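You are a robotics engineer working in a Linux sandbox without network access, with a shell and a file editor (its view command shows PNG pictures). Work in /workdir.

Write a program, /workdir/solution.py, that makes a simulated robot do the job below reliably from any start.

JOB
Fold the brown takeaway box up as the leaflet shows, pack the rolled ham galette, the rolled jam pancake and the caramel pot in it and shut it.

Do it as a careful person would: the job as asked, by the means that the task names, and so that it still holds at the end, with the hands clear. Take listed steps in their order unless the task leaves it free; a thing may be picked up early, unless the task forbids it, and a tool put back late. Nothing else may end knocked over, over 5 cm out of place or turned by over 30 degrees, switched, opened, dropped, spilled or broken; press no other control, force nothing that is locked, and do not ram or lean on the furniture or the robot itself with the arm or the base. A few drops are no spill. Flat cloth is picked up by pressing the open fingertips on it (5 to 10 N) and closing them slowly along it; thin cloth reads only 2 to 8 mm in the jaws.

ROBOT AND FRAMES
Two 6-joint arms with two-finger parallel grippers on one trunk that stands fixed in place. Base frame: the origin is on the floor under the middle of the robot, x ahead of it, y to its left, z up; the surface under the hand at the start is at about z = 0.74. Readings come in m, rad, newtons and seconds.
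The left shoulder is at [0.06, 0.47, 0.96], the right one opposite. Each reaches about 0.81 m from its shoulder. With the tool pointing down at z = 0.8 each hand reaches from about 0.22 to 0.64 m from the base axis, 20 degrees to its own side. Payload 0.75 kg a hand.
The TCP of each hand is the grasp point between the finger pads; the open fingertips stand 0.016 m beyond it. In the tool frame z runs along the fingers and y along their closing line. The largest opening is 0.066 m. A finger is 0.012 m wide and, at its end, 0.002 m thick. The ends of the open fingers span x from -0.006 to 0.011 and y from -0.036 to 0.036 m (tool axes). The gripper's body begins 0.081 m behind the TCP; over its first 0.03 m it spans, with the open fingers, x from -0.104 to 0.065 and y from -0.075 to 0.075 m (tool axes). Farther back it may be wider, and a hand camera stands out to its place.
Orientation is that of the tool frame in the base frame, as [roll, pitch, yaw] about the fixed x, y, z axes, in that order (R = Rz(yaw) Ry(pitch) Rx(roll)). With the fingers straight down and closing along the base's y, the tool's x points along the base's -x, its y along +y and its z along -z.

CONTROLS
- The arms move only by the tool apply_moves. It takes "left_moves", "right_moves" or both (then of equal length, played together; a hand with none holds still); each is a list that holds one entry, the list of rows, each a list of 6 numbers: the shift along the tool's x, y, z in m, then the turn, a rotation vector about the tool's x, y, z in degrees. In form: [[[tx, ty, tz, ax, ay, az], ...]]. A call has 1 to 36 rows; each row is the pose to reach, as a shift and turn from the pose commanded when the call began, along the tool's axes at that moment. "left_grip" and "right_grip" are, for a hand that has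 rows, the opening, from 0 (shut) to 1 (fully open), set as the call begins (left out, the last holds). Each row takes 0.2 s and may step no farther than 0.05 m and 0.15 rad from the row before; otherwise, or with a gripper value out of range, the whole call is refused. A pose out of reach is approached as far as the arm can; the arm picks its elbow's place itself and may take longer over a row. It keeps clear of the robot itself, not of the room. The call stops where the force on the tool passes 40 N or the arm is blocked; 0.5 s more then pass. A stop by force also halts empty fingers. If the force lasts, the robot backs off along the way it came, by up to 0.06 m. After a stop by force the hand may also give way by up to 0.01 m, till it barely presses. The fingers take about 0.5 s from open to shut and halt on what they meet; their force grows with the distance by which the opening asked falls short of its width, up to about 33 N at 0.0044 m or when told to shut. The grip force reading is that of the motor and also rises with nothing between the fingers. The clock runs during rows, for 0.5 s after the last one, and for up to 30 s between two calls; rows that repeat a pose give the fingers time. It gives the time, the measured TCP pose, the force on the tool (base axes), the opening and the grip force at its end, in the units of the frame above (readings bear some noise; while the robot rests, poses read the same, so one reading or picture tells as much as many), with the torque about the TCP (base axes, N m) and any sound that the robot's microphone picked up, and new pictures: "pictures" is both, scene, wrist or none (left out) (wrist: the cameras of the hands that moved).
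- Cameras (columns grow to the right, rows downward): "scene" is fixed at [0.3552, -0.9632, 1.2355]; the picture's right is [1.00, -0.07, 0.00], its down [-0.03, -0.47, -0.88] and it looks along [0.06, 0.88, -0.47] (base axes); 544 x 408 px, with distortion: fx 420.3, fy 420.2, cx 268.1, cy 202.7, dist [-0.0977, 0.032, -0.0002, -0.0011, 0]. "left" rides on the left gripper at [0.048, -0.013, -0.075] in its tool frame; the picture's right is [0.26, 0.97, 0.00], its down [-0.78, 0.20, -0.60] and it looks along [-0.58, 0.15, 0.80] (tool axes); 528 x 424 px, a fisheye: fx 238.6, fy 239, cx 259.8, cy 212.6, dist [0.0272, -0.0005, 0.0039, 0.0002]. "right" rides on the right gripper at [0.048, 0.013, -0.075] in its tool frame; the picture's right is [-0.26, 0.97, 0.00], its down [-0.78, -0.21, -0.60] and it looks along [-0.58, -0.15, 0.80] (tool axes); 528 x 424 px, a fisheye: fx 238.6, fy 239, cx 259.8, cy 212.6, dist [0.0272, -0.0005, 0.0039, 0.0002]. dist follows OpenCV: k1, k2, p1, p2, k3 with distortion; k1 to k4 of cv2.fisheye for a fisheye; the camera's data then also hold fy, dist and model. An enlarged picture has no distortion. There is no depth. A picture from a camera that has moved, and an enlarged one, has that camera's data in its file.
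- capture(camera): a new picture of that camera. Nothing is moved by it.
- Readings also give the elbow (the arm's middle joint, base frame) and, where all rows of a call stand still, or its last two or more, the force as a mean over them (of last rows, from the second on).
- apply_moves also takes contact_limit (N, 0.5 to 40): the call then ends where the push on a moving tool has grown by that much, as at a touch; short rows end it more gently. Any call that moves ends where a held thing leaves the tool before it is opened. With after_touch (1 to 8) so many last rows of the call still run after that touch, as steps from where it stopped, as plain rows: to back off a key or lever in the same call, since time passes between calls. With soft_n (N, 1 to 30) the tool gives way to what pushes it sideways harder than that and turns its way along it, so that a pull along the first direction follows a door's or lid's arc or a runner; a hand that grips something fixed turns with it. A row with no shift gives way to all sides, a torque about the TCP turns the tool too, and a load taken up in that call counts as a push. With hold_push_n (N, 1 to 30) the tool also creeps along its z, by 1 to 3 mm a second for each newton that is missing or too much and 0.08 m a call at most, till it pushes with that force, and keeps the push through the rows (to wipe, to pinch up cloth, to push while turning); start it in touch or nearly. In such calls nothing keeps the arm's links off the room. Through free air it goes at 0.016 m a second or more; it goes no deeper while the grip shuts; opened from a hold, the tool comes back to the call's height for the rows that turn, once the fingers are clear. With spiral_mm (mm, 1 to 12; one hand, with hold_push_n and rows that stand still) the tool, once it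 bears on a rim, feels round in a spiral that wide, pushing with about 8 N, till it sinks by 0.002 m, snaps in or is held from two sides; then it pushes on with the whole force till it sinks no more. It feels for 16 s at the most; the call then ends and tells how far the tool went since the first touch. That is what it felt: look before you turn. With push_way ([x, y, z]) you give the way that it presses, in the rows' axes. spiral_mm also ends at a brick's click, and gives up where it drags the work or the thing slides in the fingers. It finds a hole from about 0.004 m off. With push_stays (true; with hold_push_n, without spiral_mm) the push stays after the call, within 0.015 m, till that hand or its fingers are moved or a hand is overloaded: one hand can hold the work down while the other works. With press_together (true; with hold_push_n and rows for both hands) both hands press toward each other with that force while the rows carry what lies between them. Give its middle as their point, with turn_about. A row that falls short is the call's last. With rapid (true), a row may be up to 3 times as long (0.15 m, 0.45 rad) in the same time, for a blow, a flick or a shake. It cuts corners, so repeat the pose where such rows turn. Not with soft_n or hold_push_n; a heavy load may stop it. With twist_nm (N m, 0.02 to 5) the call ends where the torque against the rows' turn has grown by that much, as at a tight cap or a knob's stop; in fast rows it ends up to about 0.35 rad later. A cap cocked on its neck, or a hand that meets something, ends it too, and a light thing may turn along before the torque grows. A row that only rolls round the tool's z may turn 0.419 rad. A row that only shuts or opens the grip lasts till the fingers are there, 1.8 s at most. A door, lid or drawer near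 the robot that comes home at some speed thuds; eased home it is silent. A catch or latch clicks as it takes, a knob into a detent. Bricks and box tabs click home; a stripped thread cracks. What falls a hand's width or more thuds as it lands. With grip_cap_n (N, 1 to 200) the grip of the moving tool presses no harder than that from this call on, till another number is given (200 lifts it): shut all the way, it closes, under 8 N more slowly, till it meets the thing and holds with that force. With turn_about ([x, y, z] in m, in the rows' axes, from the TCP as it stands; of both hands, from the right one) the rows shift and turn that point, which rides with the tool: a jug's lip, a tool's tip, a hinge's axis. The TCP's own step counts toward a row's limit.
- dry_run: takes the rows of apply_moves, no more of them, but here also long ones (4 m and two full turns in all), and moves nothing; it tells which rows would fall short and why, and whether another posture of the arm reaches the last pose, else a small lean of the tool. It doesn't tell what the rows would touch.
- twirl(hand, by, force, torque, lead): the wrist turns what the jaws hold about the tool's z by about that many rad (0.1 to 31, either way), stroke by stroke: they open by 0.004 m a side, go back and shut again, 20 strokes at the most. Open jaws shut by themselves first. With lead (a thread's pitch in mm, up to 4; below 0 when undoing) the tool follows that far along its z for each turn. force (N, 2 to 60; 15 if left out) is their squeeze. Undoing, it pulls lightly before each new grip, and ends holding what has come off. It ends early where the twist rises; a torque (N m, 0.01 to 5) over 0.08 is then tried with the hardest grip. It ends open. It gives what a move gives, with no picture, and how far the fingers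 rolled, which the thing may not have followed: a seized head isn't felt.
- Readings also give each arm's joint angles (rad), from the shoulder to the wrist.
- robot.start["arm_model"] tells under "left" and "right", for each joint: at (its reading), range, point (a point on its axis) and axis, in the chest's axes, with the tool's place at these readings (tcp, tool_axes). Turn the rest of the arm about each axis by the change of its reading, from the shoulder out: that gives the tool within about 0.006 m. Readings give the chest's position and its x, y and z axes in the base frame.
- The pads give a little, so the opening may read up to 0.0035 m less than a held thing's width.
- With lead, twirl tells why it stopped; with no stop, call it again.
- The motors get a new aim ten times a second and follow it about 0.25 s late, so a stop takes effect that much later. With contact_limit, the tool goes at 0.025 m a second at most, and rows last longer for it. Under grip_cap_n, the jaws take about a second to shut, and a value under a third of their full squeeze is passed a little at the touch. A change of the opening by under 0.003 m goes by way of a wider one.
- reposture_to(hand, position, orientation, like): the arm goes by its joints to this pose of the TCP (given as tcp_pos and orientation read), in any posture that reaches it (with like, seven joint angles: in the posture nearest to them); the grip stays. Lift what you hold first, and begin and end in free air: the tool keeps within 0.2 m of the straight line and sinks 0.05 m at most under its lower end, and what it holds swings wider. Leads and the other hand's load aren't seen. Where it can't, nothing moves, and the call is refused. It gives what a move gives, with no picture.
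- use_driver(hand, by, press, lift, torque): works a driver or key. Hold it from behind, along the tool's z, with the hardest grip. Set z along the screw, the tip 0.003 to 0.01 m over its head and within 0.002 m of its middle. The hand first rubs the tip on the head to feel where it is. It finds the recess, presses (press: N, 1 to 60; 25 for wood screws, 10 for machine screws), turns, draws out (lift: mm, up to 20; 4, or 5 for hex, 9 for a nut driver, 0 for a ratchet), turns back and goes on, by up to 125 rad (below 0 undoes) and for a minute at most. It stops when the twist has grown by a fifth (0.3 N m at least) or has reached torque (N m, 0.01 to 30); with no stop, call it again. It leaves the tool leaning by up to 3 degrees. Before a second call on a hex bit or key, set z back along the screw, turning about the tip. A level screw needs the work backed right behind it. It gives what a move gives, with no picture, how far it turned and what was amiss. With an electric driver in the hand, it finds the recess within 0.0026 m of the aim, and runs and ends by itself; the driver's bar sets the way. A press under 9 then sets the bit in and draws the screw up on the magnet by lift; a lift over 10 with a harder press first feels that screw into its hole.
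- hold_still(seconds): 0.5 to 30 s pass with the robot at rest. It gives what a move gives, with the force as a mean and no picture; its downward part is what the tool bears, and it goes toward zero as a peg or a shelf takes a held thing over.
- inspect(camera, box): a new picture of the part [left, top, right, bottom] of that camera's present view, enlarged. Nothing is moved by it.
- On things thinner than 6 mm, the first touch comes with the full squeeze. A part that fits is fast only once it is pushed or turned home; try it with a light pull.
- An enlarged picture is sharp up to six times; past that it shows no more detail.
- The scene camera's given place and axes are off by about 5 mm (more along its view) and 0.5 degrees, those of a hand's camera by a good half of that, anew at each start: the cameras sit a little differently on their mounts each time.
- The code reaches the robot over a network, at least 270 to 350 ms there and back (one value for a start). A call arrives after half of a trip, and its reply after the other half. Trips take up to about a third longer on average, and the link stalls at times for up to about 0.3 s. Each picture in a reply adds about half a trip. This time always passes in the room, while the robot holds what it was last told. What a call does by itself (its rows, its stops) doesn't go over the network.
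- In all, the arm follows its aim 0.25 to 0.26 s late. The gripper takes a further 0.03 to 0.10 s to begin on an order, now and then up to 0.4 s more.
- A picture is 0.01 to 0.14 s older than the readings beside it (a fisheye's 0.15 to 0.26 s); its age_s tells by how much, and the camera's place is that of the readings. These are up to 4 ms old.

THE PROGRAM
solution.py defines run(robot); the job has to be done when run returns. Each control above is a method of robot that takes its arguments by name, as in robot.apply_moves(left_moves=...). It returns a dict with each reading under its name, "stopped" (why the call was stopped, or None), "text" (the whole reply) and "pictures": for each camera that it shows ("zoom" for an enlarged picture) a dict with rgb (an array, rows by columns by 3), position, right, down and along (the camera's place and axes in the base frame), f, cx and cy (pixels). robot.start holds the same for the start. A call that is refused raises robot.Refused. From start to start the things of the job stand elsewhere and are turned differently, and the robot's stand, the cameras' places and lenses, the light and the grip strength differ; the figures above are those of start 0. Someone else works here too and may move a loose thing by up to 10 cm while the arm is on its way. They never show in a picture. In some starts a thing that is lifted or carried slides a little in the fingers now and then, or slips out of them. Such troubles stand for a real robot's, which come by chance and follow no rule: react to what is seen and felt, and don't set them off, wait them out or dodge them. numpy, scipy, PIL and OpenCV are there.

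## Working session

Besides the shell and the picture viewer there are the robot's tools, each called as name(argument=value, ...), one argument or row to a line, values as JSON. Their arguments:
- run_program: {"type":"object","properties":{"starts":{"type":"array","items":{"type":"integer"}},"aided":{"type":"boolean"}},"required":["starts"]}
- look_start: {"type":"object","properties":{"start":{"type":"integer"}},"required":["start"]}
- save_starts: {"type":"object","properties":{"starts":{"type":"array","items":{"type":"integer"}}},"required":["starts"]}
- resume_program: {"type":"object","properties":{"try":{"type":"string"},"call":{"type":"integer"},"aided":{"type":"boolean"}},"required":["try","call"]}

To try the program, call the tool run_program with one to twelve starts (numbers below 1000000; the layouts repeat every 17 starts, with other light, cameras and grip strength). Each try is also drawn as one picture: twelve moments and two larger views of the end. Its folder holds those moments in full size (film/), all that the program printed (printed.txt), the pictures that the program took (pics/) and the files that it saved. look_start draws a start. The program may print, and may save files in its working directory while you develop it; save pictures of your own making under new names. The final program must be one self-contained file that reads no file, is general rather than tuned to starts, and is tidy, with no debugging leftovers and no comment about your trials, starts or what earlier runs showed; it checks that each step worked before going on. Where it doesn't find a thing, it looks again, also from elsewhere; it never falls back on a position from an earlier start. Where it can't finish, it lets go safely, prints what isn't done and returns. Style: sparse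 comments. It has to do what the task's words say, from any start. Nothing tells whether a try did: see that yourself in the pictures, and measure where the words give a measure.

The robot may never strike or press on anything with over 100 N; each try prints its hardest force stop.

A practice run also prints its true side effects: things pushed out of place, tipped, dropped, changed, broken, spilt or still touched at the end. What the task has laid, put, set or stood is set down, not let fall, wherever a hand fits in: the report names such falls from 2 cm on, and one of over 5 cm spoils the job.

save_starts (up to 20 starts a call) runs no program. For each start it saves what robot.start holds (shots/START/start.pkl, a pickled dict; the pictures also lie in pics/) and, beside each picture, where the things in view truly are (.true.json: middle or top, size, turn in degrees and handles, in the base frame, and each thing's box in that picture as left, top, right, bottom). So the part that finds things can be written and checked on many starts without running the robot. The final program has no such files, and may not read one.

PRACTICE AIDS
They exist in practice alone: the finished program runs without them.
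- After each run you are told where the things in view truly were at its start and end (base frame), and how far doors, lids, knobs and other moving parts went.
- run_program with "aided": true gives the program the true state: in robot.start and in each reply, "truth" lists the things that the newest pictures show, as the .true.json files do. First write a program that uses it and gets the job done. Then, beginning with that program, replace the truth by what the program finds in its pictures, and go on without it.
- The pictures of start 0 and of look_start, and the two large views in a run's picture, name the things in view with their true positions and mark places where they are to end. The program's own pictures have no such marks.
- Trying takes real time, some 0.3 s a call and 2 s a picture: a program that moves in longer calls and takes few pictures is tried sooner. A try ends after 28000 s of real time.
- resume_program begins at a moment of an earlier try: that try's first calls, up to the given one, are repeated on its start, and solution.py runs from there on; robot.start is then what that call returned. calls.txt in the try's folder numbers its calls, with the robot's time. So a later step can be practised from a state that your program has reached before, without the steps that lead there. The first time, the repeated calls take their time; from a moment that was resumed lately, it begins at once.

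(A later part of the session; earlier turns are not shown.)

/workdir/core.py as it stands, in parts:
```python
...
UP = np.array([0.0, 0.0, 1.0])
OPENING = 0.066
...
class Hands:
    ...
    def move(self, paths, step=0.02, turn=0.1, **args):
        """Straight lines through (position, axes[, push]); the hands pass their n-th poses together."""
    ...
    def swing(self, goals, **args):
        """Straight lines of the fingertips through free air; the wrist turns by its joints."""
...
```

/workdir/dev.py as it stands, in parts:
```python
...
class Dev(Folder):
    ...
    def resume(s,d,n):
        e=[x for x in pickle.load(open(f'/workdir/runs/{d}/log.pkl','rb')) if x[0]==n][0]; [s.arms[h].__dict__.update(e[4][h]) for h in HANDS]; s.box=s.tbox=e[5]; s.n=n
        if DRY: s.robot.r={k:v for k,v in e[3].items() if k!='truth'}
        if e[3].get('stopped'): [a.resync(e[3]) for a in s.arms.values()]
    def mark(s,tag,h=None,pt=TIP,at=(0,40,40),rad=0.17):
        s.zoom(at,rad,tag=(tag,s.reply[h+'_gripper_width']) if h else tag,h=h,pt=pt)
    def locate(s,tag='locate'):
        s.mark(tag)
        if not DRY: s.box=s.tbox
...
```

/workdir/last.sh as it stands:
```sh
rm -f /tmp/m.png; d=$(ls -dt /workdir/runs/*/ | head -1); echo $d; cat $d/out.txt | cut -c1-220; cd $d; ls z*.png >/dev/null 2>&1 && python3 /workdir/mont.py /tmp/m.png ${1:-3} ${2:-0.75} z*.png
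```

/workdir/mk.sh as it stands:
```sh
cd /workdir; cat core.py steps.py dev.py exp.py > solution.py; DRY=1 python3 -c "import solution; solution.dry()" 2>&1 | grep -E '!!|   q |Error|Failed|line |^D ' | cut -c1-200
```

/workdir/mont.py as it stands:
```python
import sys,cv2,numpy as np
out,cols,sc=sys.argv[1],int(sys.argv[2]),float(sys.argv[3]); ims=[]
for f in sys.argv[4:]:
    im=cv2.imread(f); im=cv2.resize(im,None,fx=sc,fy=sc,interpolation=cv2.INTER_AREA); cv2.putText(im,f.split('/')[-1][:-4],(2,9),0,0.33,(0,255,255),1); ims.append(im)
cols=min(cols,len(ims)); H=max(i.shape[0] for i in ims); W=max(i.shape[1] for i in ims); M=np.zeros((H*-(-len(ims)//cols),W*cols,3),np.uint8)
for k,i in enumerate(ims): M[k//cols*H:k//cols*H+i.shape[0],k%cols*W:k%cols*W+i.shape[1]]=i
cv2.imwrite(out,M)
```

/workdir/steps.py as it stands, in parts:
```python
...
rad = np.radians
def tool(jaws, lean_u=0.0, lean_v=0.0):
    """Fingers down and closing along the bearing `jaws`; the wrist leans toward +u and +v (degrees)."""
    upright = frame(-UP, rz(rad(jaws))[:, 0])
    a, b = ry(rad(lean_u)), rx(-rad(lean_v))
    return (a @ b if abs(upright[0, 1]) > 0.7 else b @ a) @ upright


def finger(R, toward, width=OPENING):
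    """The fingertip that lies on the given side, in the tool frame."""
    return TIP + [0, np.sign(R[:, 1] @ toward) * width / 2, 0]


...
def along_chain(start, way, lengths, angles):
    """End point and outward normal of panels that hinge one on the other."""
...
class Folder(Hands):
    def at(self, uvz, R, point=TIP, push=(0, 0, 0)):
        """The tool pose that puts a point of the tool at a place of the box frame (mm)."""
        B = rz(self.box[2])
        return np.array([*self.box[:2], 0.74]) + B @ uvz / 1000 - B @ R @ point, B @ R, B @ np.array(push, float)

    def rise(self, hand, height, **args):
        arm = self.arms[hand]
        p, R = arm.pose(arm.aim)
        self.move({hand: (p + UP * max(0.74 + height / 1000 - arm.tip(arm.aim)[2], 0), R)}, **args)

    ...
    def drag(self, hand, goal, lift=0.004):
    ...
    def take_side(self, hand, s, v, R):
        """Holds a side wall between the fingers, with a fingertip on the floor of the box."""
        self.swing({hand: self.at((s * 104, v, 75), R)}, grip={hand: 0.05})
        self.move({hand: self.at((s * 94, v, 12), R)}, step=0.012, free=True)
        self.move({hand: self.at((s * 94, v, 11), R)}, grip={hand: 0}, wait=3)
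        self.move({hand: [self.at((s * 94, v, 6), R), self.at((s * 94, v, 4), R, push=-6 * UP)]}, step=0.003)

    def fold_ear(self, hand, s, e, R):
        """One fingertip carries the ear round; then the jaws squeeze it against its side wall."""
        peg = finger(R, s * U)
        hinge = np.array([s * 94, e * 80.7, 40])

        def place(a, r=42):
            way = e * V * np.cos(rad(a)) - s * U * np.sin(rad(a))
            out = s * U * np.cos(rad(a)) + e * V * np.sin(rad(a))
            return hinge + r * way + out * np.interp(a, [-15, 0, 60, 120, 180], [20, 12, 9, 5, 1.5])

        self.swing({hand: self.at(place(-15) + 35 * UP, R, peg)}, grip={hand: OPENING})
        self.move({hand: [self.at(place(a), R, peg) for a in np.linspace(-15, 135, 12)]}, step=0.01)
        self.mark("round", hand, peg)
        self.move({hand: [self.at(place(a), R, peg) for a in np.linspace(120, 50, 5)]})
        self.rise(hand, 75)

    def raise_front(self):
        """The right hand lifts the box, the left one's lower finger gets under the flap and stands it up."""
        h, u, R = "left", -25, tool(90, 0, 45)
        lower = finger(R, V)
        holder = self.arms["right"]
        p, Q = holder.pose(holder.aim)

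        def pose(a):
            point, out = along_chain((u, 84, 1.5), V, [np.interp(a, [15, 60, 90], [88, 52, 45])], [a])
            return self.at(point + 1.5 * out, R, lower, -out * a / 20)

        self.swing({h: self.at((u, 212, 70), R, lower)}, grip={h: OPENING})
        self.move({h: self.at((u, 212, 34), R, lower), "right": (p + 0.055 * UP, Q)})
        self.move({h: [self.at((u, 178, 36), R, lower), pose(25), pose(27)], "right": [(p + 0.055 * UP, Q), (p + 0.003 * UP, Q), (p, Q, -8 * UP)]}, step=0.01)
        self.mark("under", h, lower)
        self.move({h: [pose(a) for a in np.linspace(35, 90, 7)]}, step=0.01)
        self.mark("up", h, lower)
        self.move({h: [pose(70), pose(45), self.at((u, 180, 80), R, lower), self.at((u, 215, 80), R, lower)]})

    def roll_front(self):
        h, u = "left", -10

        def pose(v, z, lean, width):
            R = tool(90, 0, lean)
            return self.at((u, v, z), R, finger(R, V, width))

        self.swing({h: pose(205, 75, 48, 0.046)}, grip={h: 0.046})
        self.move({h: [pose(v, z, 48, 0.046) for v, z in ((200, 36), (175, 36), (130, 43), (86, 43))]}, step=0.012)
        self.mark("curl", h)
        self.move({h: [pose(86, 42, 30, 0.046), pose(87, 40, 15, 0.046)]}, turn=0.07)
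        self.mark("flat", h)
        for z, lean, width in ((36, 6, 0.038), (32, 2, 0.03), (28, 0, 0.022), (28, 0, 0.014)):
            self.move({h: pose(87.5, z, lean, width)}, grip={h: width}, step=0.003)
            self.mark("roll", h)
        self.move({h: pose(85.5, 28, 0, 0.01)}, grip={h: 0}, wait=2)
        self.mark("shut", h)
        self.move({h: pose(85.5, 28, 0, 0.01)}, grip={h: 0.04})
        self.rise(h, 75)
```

View /tmp/m.png

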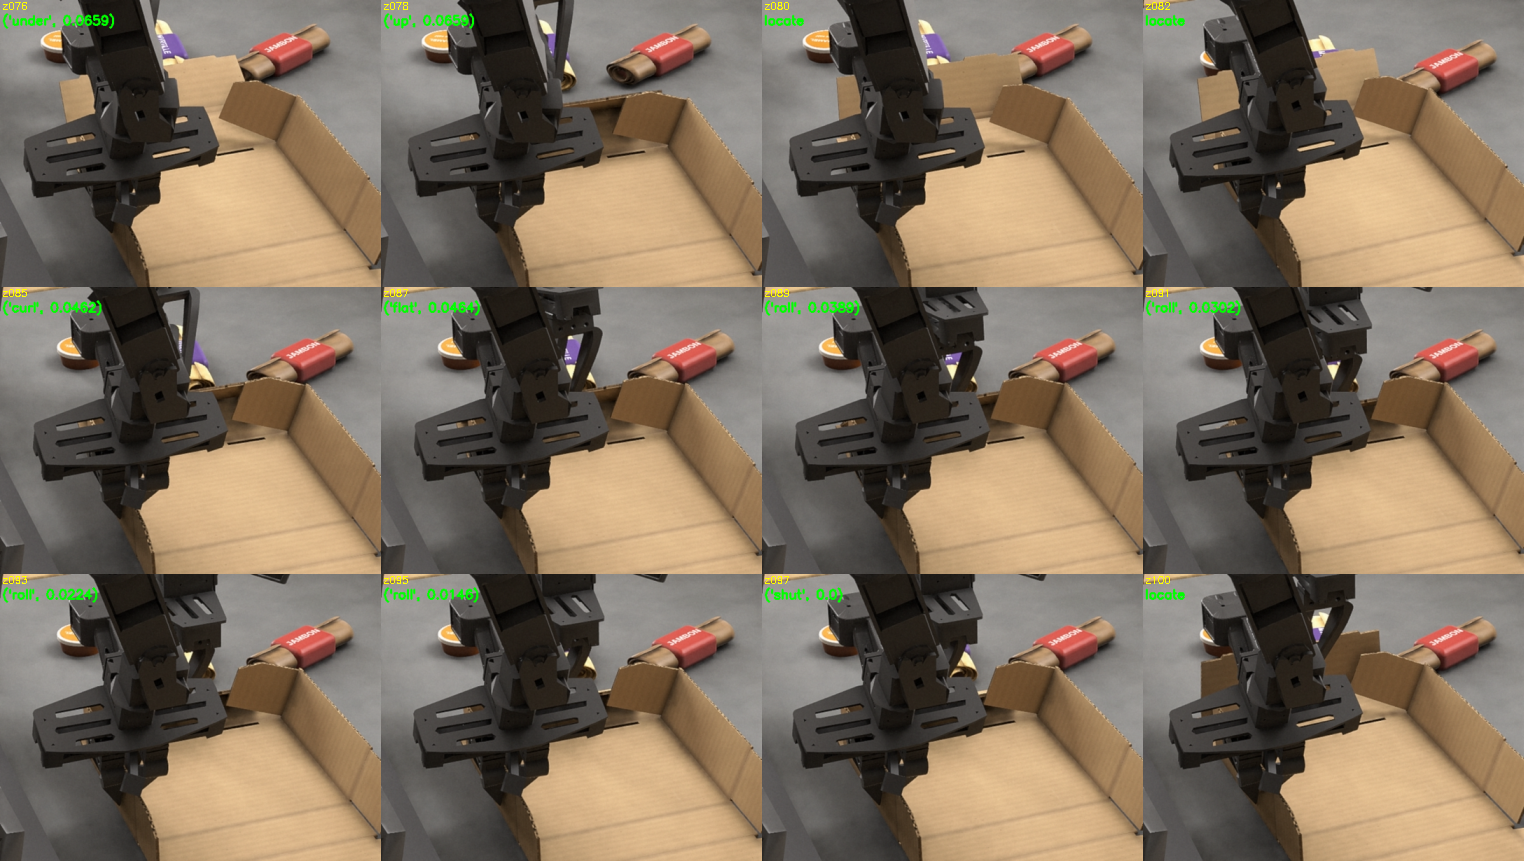

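```bash
cd /workdir
python3 - <<'E'
s=open('steps.py').read()
a=s.index("    def raise_front"); b=s.index("    def roll_front")
s=s[:a]+'''    def raise_front(self):
        """The right hand lifts the box, the left one's lower finger gets under the front wall and stands it up."""
        h, u = "left", -72
        holder = self.arms["right"]
        p, Q = holder.pose(holder.aim)

        def pose(v, z, lean, push=(0, 0, 0)):
            R = tool(90, 0, lean)
            return self.at((u, v, z), R, finger(R, V), push)

        def arc(a):
            point, out = along_chain((u, 84, 1.5), V, [45], [a])
            return pose(*(point + 1.5 * out)[1:], np.interp(a, [25, 70], [63, 45]), -4 * out)

        self.swing({h: pose(212, 70, 63)}, grip={h: OPENING})
        self.move({h: pose(212, 14, 63), "right": (p + 0.05 * UP, Q)})
        self.move({h: pose(132, 6, 63)}, step=0.012)
        self.mark("in", h, finger(tool(90), V))
        self.move({"right": [(p + 0.003 * UP, Q), (p, Q, -12 * UP)]}, step=0.01)
        self.mark("under", h, finger(tool(90), V))
        self.move({h: [arc(a) for a in np.linspace(12, 30, 4)]}, step=0.01)
        self.mark("30", h, finger(tool(90), V))
        self.move({h: [arc(a) for a in np.linspace(40, 90, 6)]}, step=0.01)
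        self.mark("up", h, finger(tool(90), V))
        self.move({h: [pose(105, 42, 45), pose(125, 30, 45), pose(180, 80, 45), pose(215, 80, 45)]})

'''+s[b:]
s=s.replace('h, u = "left", -10','h, u = "left", -25').replace("np.linspace(-15, 135, 12)","np.linspace(-15, 125, 12)").replace("np.linspace(120, 50, 5)","np.linspace(110, 50, 5)")
open('steps.py','w').write(s)
E
cat > exp.py <<'E'
START=12
def go(b):
    b.resume('034_start12',51); h='right'
    b.rise('left',80)
    b.swing({'left':b.at((0,190,80),tool(0,0,40))})
    b.take_side(h,-1,0,tool(180,0,-28)); b.locate()
    b.drag(h,(0.365,-0.125,0)); b.locate()
    for s in(1,-1): b.fold_ear('left',s,1,tool(0,0,38))
    b.locate()
    b.raise_front(); b.locate()
    b.drag(h,(0.365,-0.07,0)); b.locate()
    b.roll_front(); b.locate()
E
sh mk.sh
```

```text
  !! 69 raise_front:self.move({h: pose(132, 6, 63)}, step=0.012) {'ltable': 11}
  !! 84 rise:self.move({hand: (p + UP * max(0.74 + height / 100 {'arms': 11}
```

resume_program(
  try="034_start12",
  call=51,
  aided=true,
)

```text
start 12: the program ran to its end; ended at 188 s after 52 calls; force stops 0; side effects: crepe box inner is still touched; crepe box right side is still touched; picture: runs/036_start12/film.png
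truly, at the start (base frame, m): brown takeaway box middle [0.4, -0.122, 0.741], turned 179.0 degrees; rolled ham galette middle [0.539, 0.119, 0.752], turned 26.0 degrees; brown takeaway box inside top [0.4, -0.124, 0.743], turned 179.0 degrees; rolled jam pancake middle [0.425, 0.163, 0.752], turned -98.0 degrees; caramel pot middle [0.336, 0.225, 0.749], turned 149.0 degrees; brown takeaway box inner wall middle [0.402, 0.048, 0.741], turned to -0.0 degrees (shut 90.0, open 0.0); brown takeaway box wall top middle [0.402, 0.019, 0.741], turned to -0.0 degrees (shut 90.0, open 0.0); brown takeaway box front wall middle [0.401, -0.011, 0.741], turned to -0.0 degrees (shut 90.0, open 0.0); brown takeaway box right front ear middle [0.281, -0.01, 0.741], turned to -0.0 degrees (shut 90.0, open 0.0); brown takeaway box right side middle [0.279, -0.12, 0.741], turned to 0.0 degrees (shut 90.0, open 0.0); brown takeaway box left front ear middle [0.522, -0.014, 0.741], turned to -0.0 degrees (shut 90.0, open 0.0); brown takeaway box right back ear middle [0.278, -0.23, 0.741], turned to 0.0 degrees (shut 90.0, open 0.0); brown takeaway box back wall middle [0.398, -0.233, 0.741], turned to -0.0 degrees (shut 90.0, open 0.0); brown takeaway box right lid wing middle [0.287, -0.34, 0.741], turned to 0.0 degrees (shut 90.0, open 0.0); brown takeaway box left side middle [0.52, -0.124, 0.741], turned to 0.0 degrees (shut 90.0, open 0.0); brown takeaway box lid middle [0.397, -0.338, 0.741], turned to 0.0 degrees (shut 90.0, open 0.0)
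truly, at the end (base frame, m): brown takeaway box middle [0.37, -0.072, 0.742], turned 179.0 degrees; rolled ham galette middle [0.539, 0.119, 0.752], turned 26.0 degrees; brown takeaway box inside top [0.37, -0.074, 0.743], turned 179.0 degrees; caramel pot middle [0.336, 0.225, 0.749], turned 149.0 degrees; brown takeaway box right side middle [0.275, -0.07, 0.768], turned to 87.9 degrees (shut 90.0, open 0.0); brown takeaway box inner wall middle [0.372, 0.029, 0.826], turned to 2.8 degrees (shut 90.0, open 0.0); brown takeaway box wall top middle [0.372, 0.025, 0.797], turned to 3.3 degrees (shut 90.0, open 0.0); brown takeaway box front wall middle [0.372, 0.018, 0.768], turned to 76.0 degrees (shut 90.0, open 0.0); brown takeaway box right front ear middle [0.306, 0.011, 0.769], turned to 88.3 degrees (shut 90.0, open 0.0); brown takeaway box right back ear middle [0.272, -0.18, 0.768], turned to -0.9 degrees (shut 90.0, open 0.0); brown takeaway box left front ear middle [0.454, 0.011, 0.779], turned to 81.9 degrees (shut 90.0, open 0.0); brown takeaway box back wall middle [0.368, -0.183, 0.741], turned to 0.1 degrees (shut 90.0, open 0.0); brown takeaway box left side middle [0.477, -0.074, 0.765], turned to 60.1 degrees (shut 90.0, open 0.0); brown takeaway box right lid wing middle [0.255, -0.29, 0.742], turned to 0.2 degrees (shut 90.0, open 0.0); brown takeaway box left back ear middle [0.475, -0.184, 0.764], turned to -0.7 degrees (shut 90.0, open 0.0); brown takeaway box lid middle [0.365, -0.288, 0.742], turned to -0.0 degrees (shut 90.0, open 0.0)
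truly, parts that move: brown takeaway box inner wall turns from 90 (shut) to 0 (open) degrees: -0 at the start, -0 to 5.3 on the way, 2.8 at the end; brown takeaway box wall top turns from 90 (shut) to 0 (open) degrees: -0 at the start, -0 to 6.4 on the way, 3.3 at the end; brown takeaway box front wall turns from 90 (shut) to 0 (open) degrees: -0 at the start, -0.4 to 89.2 on the way, 76 at the end; brown takeaway box right front ear turns from 90 (shut) to 0 (open) degrees: -0 at the start, -1.1 to 120.6 on the way, 88.3 at the end; brown takeaway box right side turns from 90 (shut) to 0 (open) degrees: 0 at the start, 0 to 134.7 on the way, 87.9 at the end; brown takeaway box left front ear turns from 90 (shut) to 0 (open) degrees: -0 at the start, -5 to 118.7 on the way, 81.9 at the end; brown takeaway box right back ear turns from 90 (shut) to 0 (open) degrees: 0 at the start, -1.4 to 1.2 on the way, -0.9 at the end; brown takeaway box back wall turns from 90 (shut) to 0 (open) degrees: -0 at the start, -0.2 to 0.4 on the way, 0.1 at the end
```

```bash
cd /workdir && sh last.sh 5 0.55 | grep -v '!!'
```

```text
/workdir/runs/036_start12/
#58 t113 locate {'Sn': 89, 'EBn': -1, 'EFn': -1, 'EFp': -1, 'Sp': 72, 'EBp': -1} box [ 415.8 -121.6   -0.3]
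#60 t116 locate {'Sn': 88, 'EBn': -1, 'EFn': -1, 'EFp': -1, 'Sp': 72, 'EBp': -1} box [ 367.2 -124.8    0.3]
#63 t125 ('round', 0.0659) {'Sn': 88, 'EFp': 119, 'EBn': -1, 'Sp': 68, 'EFn': -1, 'EBp': -1} box [ 367.  -125.     0.6] [59.1 61.5 39.2] [-10.5, 11.6, 3.9]
#68 t138 ('round', 0.0659) {'Sn': 88, 'EFn': 121, 'EBn': -1, 'EFp': 62, 'Sp': 67, 'EBp': -1} box [ 367.  -125.     0.6] [-54.1  63.7  39.7] [-7.2, 10.5, 4.2]
#71 t142 locate {'Sn': 88, 'EFn': 63, 'EBn': -1, 'EFp': 62, 'Sp': 67, 'EBp': -1} box [ 367.  -125.     0.6]
#75 t151 ('in', 0.0659) {'Sn': 77, 'EFn': 63, 'EBn': -1, 'EFp': 61, 'Sp': 67, 'EBp': -1} box [ 362.4 -123.4    0.3] [-66.2 129.9   6.6] [-5.0, 5.6, 5.9]
#77 t153 ('under', 0.0659) {'Sn': 88, 'EFn': 63, 'T': 6, 'I': 5, 'F': 9, 'EBn': -1, 'EFp': 61, 'Sp': 67, 'EBp': -1} box [ 364.8 -125.8    0.3] [-68.1 132.    5.1] [-3.5, 4.8, 2.8]
#79 t156 ('30', 0.0659) {'Sn': 83, 'EFn': 65, 'T': 4, 'I': 1, 'F': 20, 'EBn': -1, 'EFp': 61, 'Sp': 67, 'EBp': -1} box [ 365.8 -126.    -0.2] [-68.4 128.9  15.8] [0.4, 2.7, -17.2]
#81 t158 ('up', 0.0659) {'Sn': 88, 'EFn': 89, 'I': 1, 'T': 1, 'F': 80, 'EBn': -1, 'EFp': 84, 'Sp': 62, 'EBp': -1} box [ 370.  -129.2   -0.8] [-70.4  92.5  44.2] [-5.3, 12.4, 2.4]
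#83 t162 locate {'Sn': 88, 'EFn': 84, 'EBn': -1, 'I': 1, 'T': 1, 'F': 37, 'Sp': 62, 'EFp': 61, 'EBp': -1} box [ 370.  -129.    -0.6]
#85 t165 locate {'Sn': 87, 'EFn': 82, 'I': 1, 'EBn': -1, 'T': 1, 'F': 34, 'EFp': 61, 'Sp': 62, 'EBp': -1} box [367.2 -71.6  -0.3]
#88 t171 ('curl', 0.0464) {'Sn': 88, 'T': 1, 'I': 1, 'F': 78, 'EFn': 88, 'EBn': -1, 'EFp': 83, 'Sp': 60, 'EBp': -1} box [369.  -73.2  -1.5] [-22.   77.9  58.6] [-6.3, 11.0, 4.0]
#90 t175 ('flat', 0.0462) {'Sn': 88, 'T': 1, 'F': 75, 'I': 1, 'EFn': 88, 'EBn': -1, 'EFp': 82, 'Sp': 60, 'EBp': -1} box [369.  -73.2  -1.5] [-21.8  72.7  45.3] [-7.3, 13.0, 2.0]
#92 t177 ('roll', 0.0386) {'Sn': 88, 'T': 1, 'F': 76, 'I': 1, 'EFn': 88, 'EBn': -1, 'EFp': 82, 'Sp': 60, 'EBp': -1} box [369.6 -73.2  -1.6] [-23.3  76.3  37.8] [-7.7, 14.5, 2.1]
#94 t179 ('roll', 0.03) {'Sn': 88, 'T': 2, 'F': 79, 'I': 2, 'EFn': 89, 'EBn': -1, 'EFp': 84, 'Sp': 60, 'EBp': -1} box [369.8 -73.2  -1.6] [-23.9  78.5  33. ] [-8.3, 15.3, 2.7]
#96 t180 ('roll', 0.0221) {'Sn': 88, 'T': 3, 'F': 80, 'EFn': 89, 'I': 2, 'EBn': -1, 'EFp': 84, 'Sp': 60, 'EBp': -1} box [369.8 -73.2  -1.6] [-24.6  81.6  28.3] [-9.2, 15.0, 3.7]
#98 t182 ('roll', 0.0143) {'Sn': 88, 'T': 2, 'F': 81, 'EFn': 89, 'I': 2, 'EBn': -1, 'EFp': 85, 'Sp': 60, 'EBp': -1} box [370.  -73.   -1.3] [-25.4  84.5  28.7] [11.4, -15.0, -5.5]
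#100 t184 ('shut', 0.0019) {'Sn': 88, 'T': 1, 'F': 89, 'EFn': 90, 'I': 1, 'EBn': -1, 'EFp': 89, 'Sp': 60, 'EBp': -1} box [370.  -72.6  -1.4] [-25.6  84.5  29.1] [5.1, -5.1, 0.3]
#103 t188 locate {'Sn': 88, 'I': 3, 'T': 3, 'F': 76, 'EFn': 88, 'EBn': -1, 'EFp': 82, 'Sp': 60, 'EBp': -1} box [370.  -72.   -1.3]
```

View /tmp/m.png

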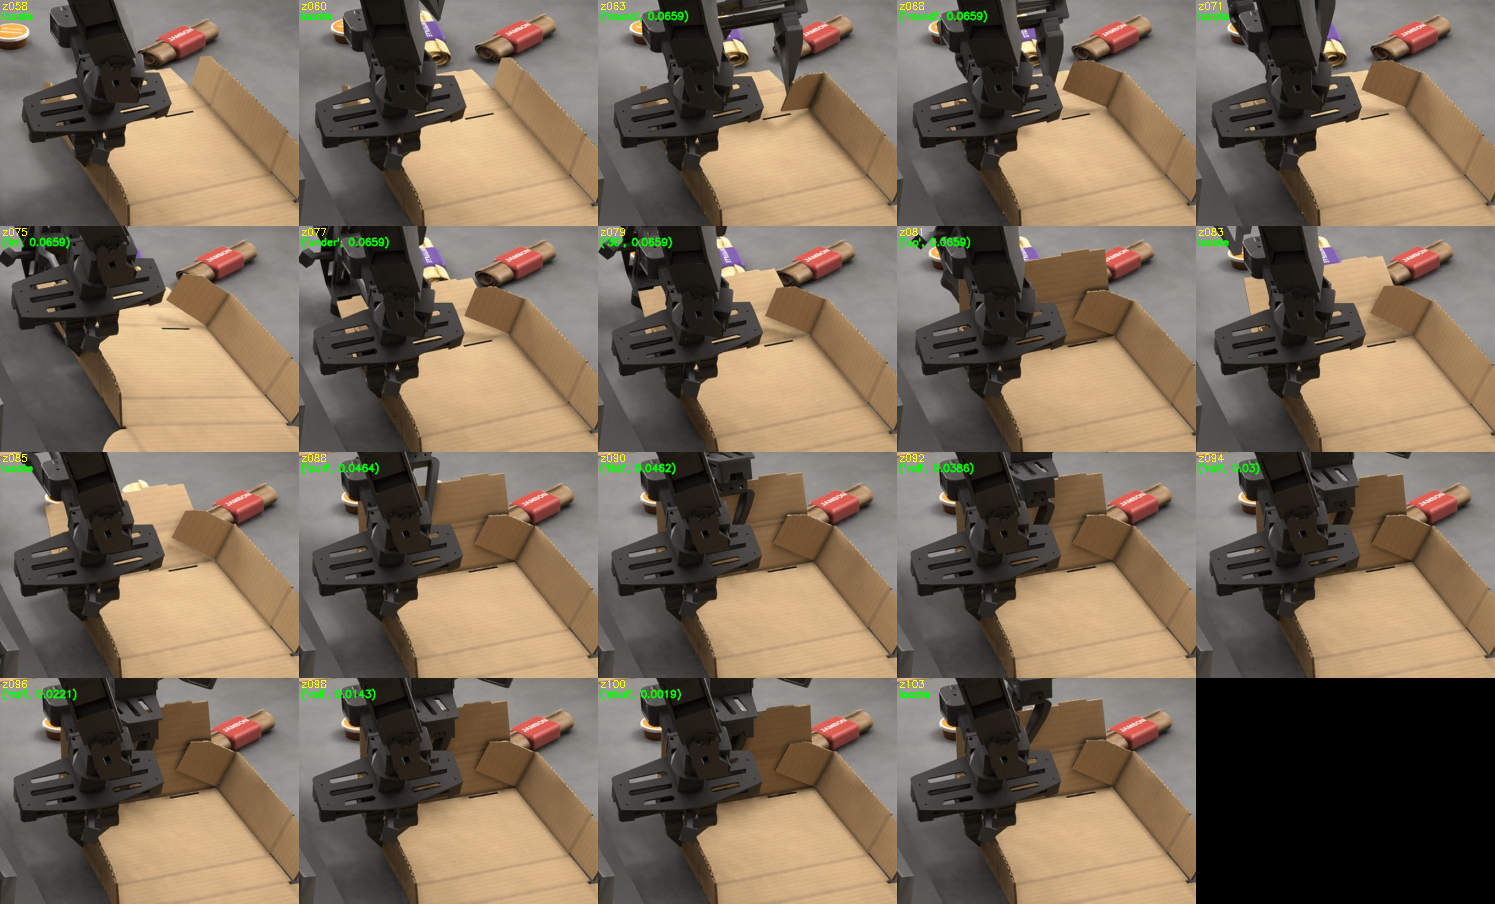

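```bash
cd /workdir && python3 - <<'E'
s=open('steps.py').read()
s=s.replace('''        def pose(v, z, lean, width):
            R = tool(90, 0, lean)
            return self.at((u, v, z), R, finger(R, V, width))

        self.swing({h: pose(205, 75, 48, 0.046)}, grip={h: 0.046})
        self.move({h: [pose(v, z, 48, 0.046) for v, z in ((200, 36), (175, 36), (130, 43), (86, 43))]}, step=0.012)
''','''        def pose(v, z, lean, width, force=5):
            R = tool(90, 0, lean)
            return self.at((u, v, z), R, finger(R, V, width), -force * V)

        self.swing({h: pose(205, 75, 48, 0, 0)}, grip={h: 0})
        self.move({h: [pose(v, z, 48, 0, 0) for v, z in ((198, 36), (170, 40), (125, 62))]}, step=0.012)
        self.move({h: [pose(v, 43, 48, 0.046) for v in (130, 86)]}, grip={h: 0.046}, step=0.008)
''')
open('steps.py','w').write(s)
E
cat > exp.py <<'E'
START=12
def go(b):
    b.resume('036_start12',85); h='right'
    b.roll_front(); b.locate()
E
sh mk.sh
```

```text
(no output)
```

resume_program(
  try="036_start12",
  call=85,
  aided=true,
)

```text
start 12: the program ran to its end; ended at 191 s after 19 calls; force stops 0; side effects: crepe box inner is still touched; crepe box right side is still touched; picture: runs/037_start12/film.png
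truly, at the start (base frame, m): brown takeaway box middle [0.4, -0.122, 0.741], turned 179.0 degrees; rolled ham galette middle [0.539, 0.119, 0.752], turned 26.0 degrees; brown takeaway box inside top [0.4, -0.124, 0.743], turned 179.0 degrees; rolled jam pancake middle [0.425, 0.163, 0.752], turned -98.0 degrees; caramel pot middle [0.336, 0.225, 0.749], turned 149.0 degrees; brown takeaway box inner wall middle [0.402, 0.048, 0.741], turned to -0.0 degrees (shut 90.0, open 0.0); brown takeaway box wall top middle [0.402, 0.019, 0.741], turned to -0.0 degrees (shut 90.0, open 0.0); brown takeaway box front wall middle [0.401, -0.011, 0.741], turned to -0.0 degrees (shut 90.0, open 0.0); brown takeaway box right front ear middle [0.281, -0.01, 0.741], turned to -0.0 degrees (shut 90.0, open 0.0); brown takeaway box right side middle [0.279, -0.12, 0.741], turned to 0.0 degrees (shut 90.0, open 0.0); brown takeaway box left front ear middle [0.522, -0.014, 0.741], turned to -0.0 degrees (shut 90.0, open 0.0); brown takeaway box right back ear middle [0.278, -0.23, 0.741], turned to 0.0 degrees (shut 90.0, open 0.0); brown takeaway box back wall middle [0.398, -0.233, 0.741], turned to -0.0 degrees (shut 90.0, open 0.0); brown takeaway box right lid wing middle [0.287, -0.34, 0.741], turned to 0.0 degrees (shut 90.0, open 0.0); brown takeaway box left side middle [0.52, -0.124, 0.741], turned to 0.0 degrees (shut 90.0, open 0.0); brown takeaway box lid middle [0.397, -0.338, 0.741], turned to 0.0 degrees (shut 90.0, open 0.0)
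truly, at the end (base frame, m): brown takeaway box middle [0.372, -0.075, 0.741], turned 178.0 degrees; rolled ham galette middle [0.539, 0.119, 0.752], turned 26.0 degrees; brown takeaway box inside top [0.372, -0.077, 0.743], turned 178.0 degrees; rolled jam pancake middle [0.425, 0.163, 0.752], turned -98.0 degrees; caramel pot middle [0.336, 0.225, 0.749], turned 149.0 degrees; brown takeaway box right side middle [0.277, -0.071, 0.768], turned to 87.9 degrees (shut 90.0, open 0.0); brown takeaway box inner wall middle [0.375, -0.007, 0.815], turned to 2.9 degrees (shut 90.0, open 0.0); brown takeaway box wall top middle [0.375, 0.016, 0.796], turned to 58.0 degrees (shut 90.0, open 0.0); brown takeaway box front wall middle [0.375, 0.014, 0.768], turned to 79.9 degrees (shut 90.0, open 0.0); brown takeaway box right front ear middle [0.309, 0.009, 0.769], turned to 88.7 degrees (shut 90.0, open 0.0); brown takeaway box right back ear middle [0.272, -0.181, 0.768], turned to -0.9 degrees (shut 90.0, open 0.0); brown takeaway box left front ear middle [0.447, 0.003, 0.774], turned to 89.0 degrees (shut 90.0, open 0.0); brown takeaway box back wall middle [0.367, -0.186, 0.741], turned to 0.0 degrees (shut 90.0, open 0.0); brown takeaway box left side middle [0.472, -0.079, 0.767], turned to 75.7 degrees (shut 90.0, open 0.0); brown takeaway box right lid wing middle [0.253, -0.29, 0.742], turned to 0.2 degrees (shut 90.0, open 0.0); brown takeaway box left back ear middle [0.468, -0.189, 0.767], turned to -0.7 degrees (shut 90.0, open 0.0)
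truly, parts that move: brown takeaway box inner wall turns from 90 (shut) to 0 (open) degrees: -0 at the start, -0 to 11.3 on the way, 2.9 at the end; brown takeaway box wall top turns from 90 (shut) to 0 (open) degrees: -0 at the start, -0 to 86.8 on the way, 58 at the end; brown takeaway box front wall turns from 90 (shut) to 0 (open) degrees: -0 at the start, -0 to 90.7 on the way, 79.9 at the end; brown takeaway box right front ear turns from 90 (shut) to 0 (open) degrees: -0 at the start, -1 to 120.6 on the way, 88.7 at the end; brown takeaway box right side turns from 90 (shut) to 0 (open) degrees: 0 at the start, 0 to 89.4 on the way, 87.9 at the end; brown takeaway box left front ear turns from 90 (shut) to 0 (open) degrees: -0 at the start, -0.8 to 131.4 on the way, 89 at the end; brown takeaway box right back ear turns from 90 (shut) to 0 (open) degrees: 0 at the start, -1 to 0 on the way, -0.9 at the end; brown takeaway box back wall turns from 90 (shut) to 0 (open) degrees: -0 at the start, -0 to 0.4 on the way, 0 at the end
```

```bash
cd /workdir && sh last.sh 4 0.7 | grep -v '!!'
```

```text
/workdir/runs/037_start12/
#89 t174 ('curl', 0.0451) {'Sn': 88, 'T': 17, 'I': 11, 'F': 91, 'EFn': 90, 'EBn': -1, 'EFp': 97, 'Sp': 61, 'EBp': -1} box [374.4 -81.6  -5.2] [-24.   89.1  61.1] [-6.8, 14.3, 3.9]
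#91 t177 ('flat', 0.0443) {'Sn': 88, 'T': 64, 'I': 11, 'F': 91, 'EFn': 90, 'EBn': -1, 'EFp': 123, 'Sp': 73, 'EBp': -1} box [375.4 -83.4  -5.8] [-24.7  82.1  56.6] [-8.8, 20.0, 11.9]
#93 t179 ('roll', 0.0378) {'Sn': 88, 'T': 71, 'I': 10, 'F': 91, 'EFn': 90, 'EBn': -1, 'EFp': 128, 'Sp': 78, 'EBp': -1} box [375.4 -83.6  -5.8] [-24.4  79.2  57.6] [-5.9, 15.3, 16.5]
#95 t181 ('roll', 0.0297) {'Sn': 88, 'T': 74, 'I': 9, 'F': 91, 'EFn': 91, 'EBn': -1, 'EFp': 130, 'Sp': 80, 'EBp': -1} box [375.2 -83.   -5.5] [-23.7  75.1  58.3] [-3.8, 10.7, 17.8]
#97 t183 ('roll', 0.0224) {'Sn': 88, 'T': 77, 'I': 9, 'F': 90, 'EFn': 91, 'EBn': -1, 'EFp': 131, 'Sp': 82, 'EBp': -1} box [374.6 -82.   -5. ] [-23.   72.   57.5] [-2.6, 5.5, 17.2]
#99 t185 ('roll', 0.0149) {'Sn': 88, 'T': 81, 'I': 6, 'F': 86, 'EFn': 89, 'EBn': -1, 'EFp': 126, 'Sp': 81, 'EBp': -1} box [372.8 -78.   -3.7] [-23.1  73.6  58.3] [9.5, -12.3, 11.4]
#101 t187 ('shut', 0.0) {'Sn': 88, 'I': 7, 'T': 87, 'F': 76, 'EFn': 88, 'EBn': -1, 'EFp': 114, 'Sp': 81, 'EBp': -1} box [373.  -78.   -3.5] [-22.8  74.6  59.1] [7.2, -10.7, 11.9]
#104 t190 locate {'Sn': 88, 'I': 3, 'T': 58, 'F': 80, 'EFn': 89, 'EBn': -1, 'EFp': 89, 'Sp': 76, 'EBp': -1} box [371.8 -75.   -2.4]
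```

View /tmp/m.png

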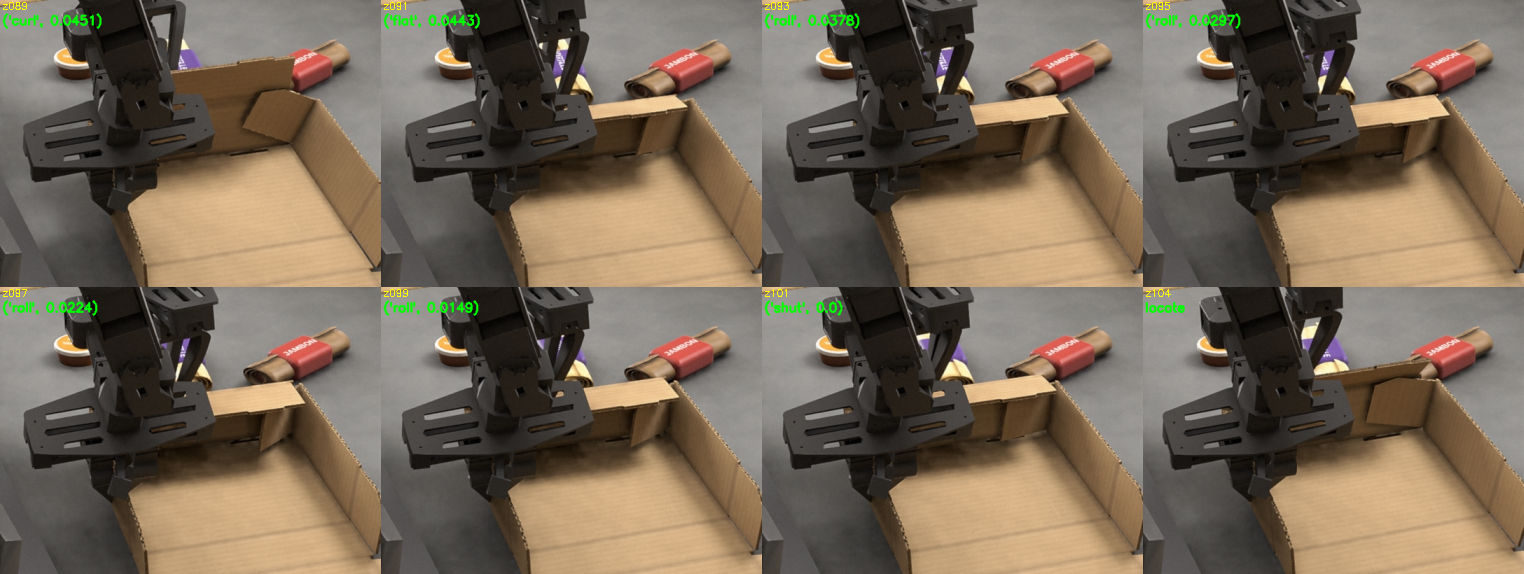

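```bash
cd /workdir
python3 - <<'E'
s=open('steps.py').read()
a=s.index("    def roll_front")
s=s[:a]+'''    def roll_front(self):
        h, u = "left", -35

        def pose(v, z, lean, width, push=(0, 0, 0)):
            R = tool(90, 0, lean)
            return self.at((u, v, z), R, finger(R, -V, width), push)

        def over(a, lean, width):
            point, out = along_chain((u, 84, 54.8), V, [48], [a])
            return pose(*(point + 1.5 * out)[1:], lean, width, -5 * out)

        self.swing({h: pose(205, 75, 46, 0)}, grip={h: 0})
        self.move({h: [pose(v, z, 46, 0) for v, z in ((198, 36), (170, 42), (135, 85), (110, 98))]}, step=0.012)
        self.move({h: [over(a, 46, 0.058) for a in (80, 95, 110, 125, 140)] + [over(160, 34, 0.058)]}, grip={h: 0.058}, step=0.008)
        self.mark("curl", h, finger(tool(90), -V, 0.058))
        for z, lean, width, down in ((56, 22, 0.054, 6), (40, 10, 0.047, 7), (28, 3, 0.039, 6), (22, 0, 0.029, 4), (20, -2, 0.018, 2)):
            self.move({h: pose(85.5 - 1000 * width * np.cos(rad(lean)), z, lean, width, (0, -4, -down))}, grip={h: width}, step=0.005)
            self.mark("roll", h, finger(tool(90), -V, width))
        self.move({h: pose(75.5, 20, -2, 0.01, -3 * V)}, grip={h: 0}, wait=2)
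        self.mark("shut", h)
        self.move({h: pose(75.5, 20, 0, 0.01)}, grip={h: 0.04})
        self.rise(h, 75)
'''
s=s.replace("def fold_ear(self, hand, s, e, R):","def fold_ear(self, hand, s, e, R, end):").replace("np.linspace(-15, 125, 12)","np.linspace(-15, end, 12)").replace("np.linspace(110, 50, 5)","np.linspace(end - 15, 60, 5)")
open('steps.py','w').write(s)
E
cat > exp.py <<'E'
START=12
def go(b):
    b.resume('036_start12',60); h='right'
    for s,a in((1,140),(-1,152)): b.fold_ear('left',s,1,tool(0,0,38),a)
    b.locate()
    b.raise_front(); b.locate()
    b.drag(h,(0.365,-0.07,0)); b.locate()
    b.roll_front(); b.locate()
E
sh mk.sh
```

```text
  !! 71 raise_front:self.move({h: pose(132, 6, 63)}, step=0.012) {'ltable': 11}
  !! 87 rise:self.move({hand: (p + UP * max(0.74 + height / 100 {'arms': 13}
```

resume_program(
  try="036_start12",
  call=60,
  aided=true,
)

```text
start 12: the program ran to its end; ended at 191 s after 44 calls; force stops 0; side effects: crepe box inner is still touched; crepe box right side is still touched; picture: runs/038_start12/film.png
truly, at the start (base frame, m): brown takeaway box middle [0.4, -0.122, 0.741], turned 179.0 degrees; rolled ham galette middle [0.539, 0.119, 0.752], turned 26.0 degrees; brown takeaway box inside top [0.4, -0.124, 0.743], turned 179.0 degrees; rolled jam pancake middle [0.425, 0.163, 0.752], turned -98.0 degrees; caramel pot middle [0.336, 0.225, 0.749], turned 149.0 degrees; brown takeaway box inner wall middle [0.402, 0.048, 0.741], turned to -0.0 degrees (shut 90.0, open 0.0); brown takeaway box wall top middle [0.402, 0.019, 0.741], turned to -0.0 degrees (shut 90.0, open 0.0); brown takeaway box front wall middle [0.401, -0.011, 0.741], turned to -0.0 degrees (shut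 90.0, open 0.0); brown takeaway box right front ear middle [0.281, -0.01, 0.741], turned to -0.0 degrees (shut 90.0, open 0.0); brown takeaway box right side middle [0.279, -0.12, 0.741], turned to 0.0 degrees (shut 90.0, open 0.0); brown takeaway box left front ear middle [0.522, -0.014, 0.741], turned to -0.0 degrees (shut 90.0, open 0.0); brown takeaway box right back ear middle [0.278, -0.23, 0.741], turned to 0.0 degrees (shut 90.0, open 0.0); brown takeaway box back wall middle [0.398, -0.233, 0.741], turned to -0.0 degrees (shut 90.0, open 0.0); brown takeaway box right lid wing middle [0.287, -0.34, 0.741], turned to 0.0 degrees (shut 90.0, open 0.0); brown takeaway box left side middle [0.52, -0.124, 0.741], turned to 0.0 degrees (shut 90.0, open 0.0); brown takeaway box lid middle [0.397, -0.338, 0.741], turned to 0.0 degrees (shut 90.0, open 0.0)
truly, at the end (base frame, m): brown takeaway box middle [0.37, -0.073, 0.741], turned 178.0 degrees; rolled ham galette middle [0.539, 0.119, 0.752], turned 26.0 degrees; brown takeaway box inside top [0.37, -0.075, 0.743], turned 178.0 degrees; rolled jam pancake middle [0.425, 0.163, 0.752], turned -98.0 degrees; caramel pot middle [0.336, 0.225, 0.749], turned 149.0 degrees; brown takeaway box right side middle [0.275, -0.07, 0.768], turned to 88.4 degrees (shut 90.0, open 0.0); brown takeaway box inner wall middle [0.372, -0.007, 0.813], turned to 12.5 degrees (shut 90.0, open 0.0); brown takeaway box wall top middle [0.372, 0.018, 0.796], turned to 54.6 degrees (shut 90.0, open 0.0); brown takeaway box right front ear middle [0.307, 0.01, 0.769], turned to 88.8 degrees (shut 90.0, open 0.0); brown takeaway box front wall middle [0.372, 0.015, 0.768], turned to 80.0 degrees (shut 90.0, open 0.0); brown takeaway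 box right back ear middle [0.271, -0.18, 0.768], turned to -0.9 degrees (shut 90.0, open 0.0); brown takeaway box left front ear middle [0.443, 0.007, 0.773], turned to 87.0 degrees (shut 90.0, open 0.0); brown takeaway box back wall middle [0.366, -0.184, 0.741], turned to 0.0 degrees (shut 90.0, open 0.0); brown takeaway box left side middle [0.469, -0.076, 0.768], turned to 78.3 degrees (shut 90.0, open 0.0); brown takeaway box right lid wing middle [0.253, -0.29, 0.742], turned to 0.2 degrees (shut 90.0, open 0.0); brown takeaway box left back ear middle [0.466, -0.186, 0.767], turned to -0.7 degrees (shut 90.0, open 0.0)
truly, parts that move: brown takeaway box inner wall turns from 90 (shut) to 0 (open) degrees: -0 at the start, -0 to 25.8 on the way, 12.5 at the end; brown takeaway box wall top turns from 90 (shut) to 0 (open) degrees: -0 at the start, -0 to 80.7 on the way, 54.6 at the end; brown takeaway box front wall turns from 90 (shut) to 0 (open) degrees: -0 at the start, -0 to 91.4 on the way, 80 at the end; brown takeaway box right front ear turns from 90 (shut) to 0 (open) degrees: -0 at the start, -1 to 145.9 on the way, 88.8 at the end; brown takeaway box right side turns from 90 (shut) to 0 (open) degrees: 0 at the start, 0 to 89.4 on the way, 88.4 at the end; brown takeaway box left front ear turns from 90 (shut) to 0 (open) degrees: -0 at the start, -0.8 to 135.2 on the way, 87 at the end; brown takeaway box right back ear turns from 90 (shut) to 0 (open) degrees: 0 at the start, -1 to 0 on the way, -0.9 at the end; brown takeaway box back wall turns from 90 (shut) to 0 (open) degrees: -0 at the start, -0 to 0.4 on the way, 0 at the end
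```

```bash
cd /workdir && sh last.sh 5 0.55 | grep -v '!!'
```

```text
/workdir/runs/038_start12/
#63 t125 ('round', 0.0659) {'Sn': 88, 'EFp': 130, 'Sp': 66, 'EBn': -1, 'EFn': -1, 'EBp': -1} box [ 367.  -125.     0.6] [65.5 52.2 39.8] [-11.0, 11.0, 2.4]
#68 t138 ('round', 0.0659) {'Sn': 88, 'EFn': 146, 'EBn': -1, 'EFp': 68, 'Sp': 66, 'EBp': -1} box [ 367.  -125.     0.6] [-66.   48.7  39.3] [-5.8, 11.0, 4.5]
#71 t142 locate {'Sn': 88, 'EFn': 77, 'EBn': -1, 'EFp': 68, 'Sp': 66, 'EBp': -1} box [ 367.  -125.     0.6]
#75 t150 ('in', 0.0659) {'Sn': 76, 'EFn': 77, 'EBn': -1, 'EFp': 68, 'Sp': 66, 'EBp': -1} box [ 363.4 -125.    -0.2] [-69.7 130.6   5.4] [-4.0, 5.7, 4.9]
#77 t153 ('under', 0.0659) {'Sn': 89, 'EFn': 77, 'T': 5, 'I': 4, 'F': 10, 'EBn': -1, 'EFp': 68, 'Sp': 66, 'EBp': -1} box [ 365.2 -125.2    0.3] [-70.2 131.3   4.6] [-3.7, 5.5, 4.8]
#79 t155 ('30', 0.0659) {'Sn': 87, 'EFn': 78, 'T': 2, 'I': 1, 'F': 27, 'EBn': -1, 'EFp': 68, 'Sp': 66, 'EBp': -1} box [ 365.8 -125.2    0.3] [-70.  125.3  20.3] [-1.0, 3.9, -13.3]
#81 t158 ('up', 0.0659) {'Sn': 88, 'EFn': 89, 'I': 1, 'T': 1, 'F': 86, 'EBn': -1, 'EFp': 88, 'Sp': 64, 'EBp': -1} box [ 366.  -125.4    0.2] [-69.6  87.7  45.8] [-6.4, 12.5, 4.2]
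#83 t161 locate {'Sn': 89, 'EFn': 85, 'EBn': -1, 'I': 1, 'T': 1, 'F': 42, 'Sp': 64, 'EFp': 68, 'EBp': -1} box [ 366.  -125.2    0.2]
#85 t164 locate {'Sn': 88, 'I': 1, 'EFn': 84, 'EBn': -1, 'T': 1, 'F': 41, 'EFp': 68, 'Sp': 64, 'EBp': -1} box [368.  -73.   -0.6]
#89 t175 ('curl', 0.0586) {'Sn': 88, 'T': 57, 'I': 14, 'EFn': 90, 'F': 90, 'EBn': -1, 'EFp': 117, 'Sp': 71, 'EBp': -1} box [368.8 -72.   -1.1] [-34.5  40.4  72.1] [-5.9, 7.6, 8.2]
#91 t177 ('roll', 0.0532) {'Sn': 88, 'T': 75, 'I': 13, 'EFn': 111, 'F': 91, 'EBn': -1, 'EFp': 133, 'Sp': 86, 'EBp': -1} box [368.8 -72.   -1.1] [-34.2  36.   59. ] [-8.5, 13.3, 12.8]
#93 t179 ('roll', 0.0462) {'Sn': 88, 'T': 77, 'I': 18, 'EFn': 106, 'F': 91, 'EBn': -1, 'EFp': 135, 'Sp': 92, 'EBp': -1} box [370.  -73.2  -1.5] [-34.5  38.4  52.2] [-11.2, 19.3, 21.6]
#95 t181 ('roll', 0.0448) {'Sn': 88, 'I': 19, 'T': 77, 'EFn': 106, 'F': 91, 'EBn': -1, 'EFp': 134, 'Sp': 92, 'EBp': -1} box [370.8 -74.4  -1.6] [-34.1  42.   51.4] [-13.8, 24.0, 27.9]
#97 t183 ('roll', 0.0446) {'Sn': 88, 'I': 22, 'T': 74, 'EFn': 108, 'F': 91, 'EBn': -1, 'EFp': 134, 'Sp': 92, 'EBp': -1} box [370.8 -74.8  -1.8] [-34.   47.3  51.2] [-12.1, 20.0, 26.5]
#99 t185 ('roll', 0.0443) {'Sn': 88, 'I': 26, 'T': 71, 'EFn': 109, 'F': 91, 'EBn': -1, 'EFp': 133, 'Sp': 92, 'EBp': -1} box [371.  -75.   -1.9] [-34.3  53.1  51.2] [-9.4, 14.5, 23.9]
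#101 t187 ('shut', 0.0) {'Sn': 88, 'T': 79, 'I': 10, 'F': 91, 'EFn': 97, 'EBn': -1, 'EFp': 116, 'Sp': 87, 'EBp': -1} box [373.  -77.8  -3.4] [-31.9  74.8  56.7] [-2.7, 4.8, 17.6]
#104 t190 locate {'Sn': 88, 'I': 12, 'T': 55, 'EFn': 89, 'F': 80, 'EBn': -1, 'EFp': 87, 'Sp': 78, 'EBp': -1} box [369.8 -73.   -1.8]
```

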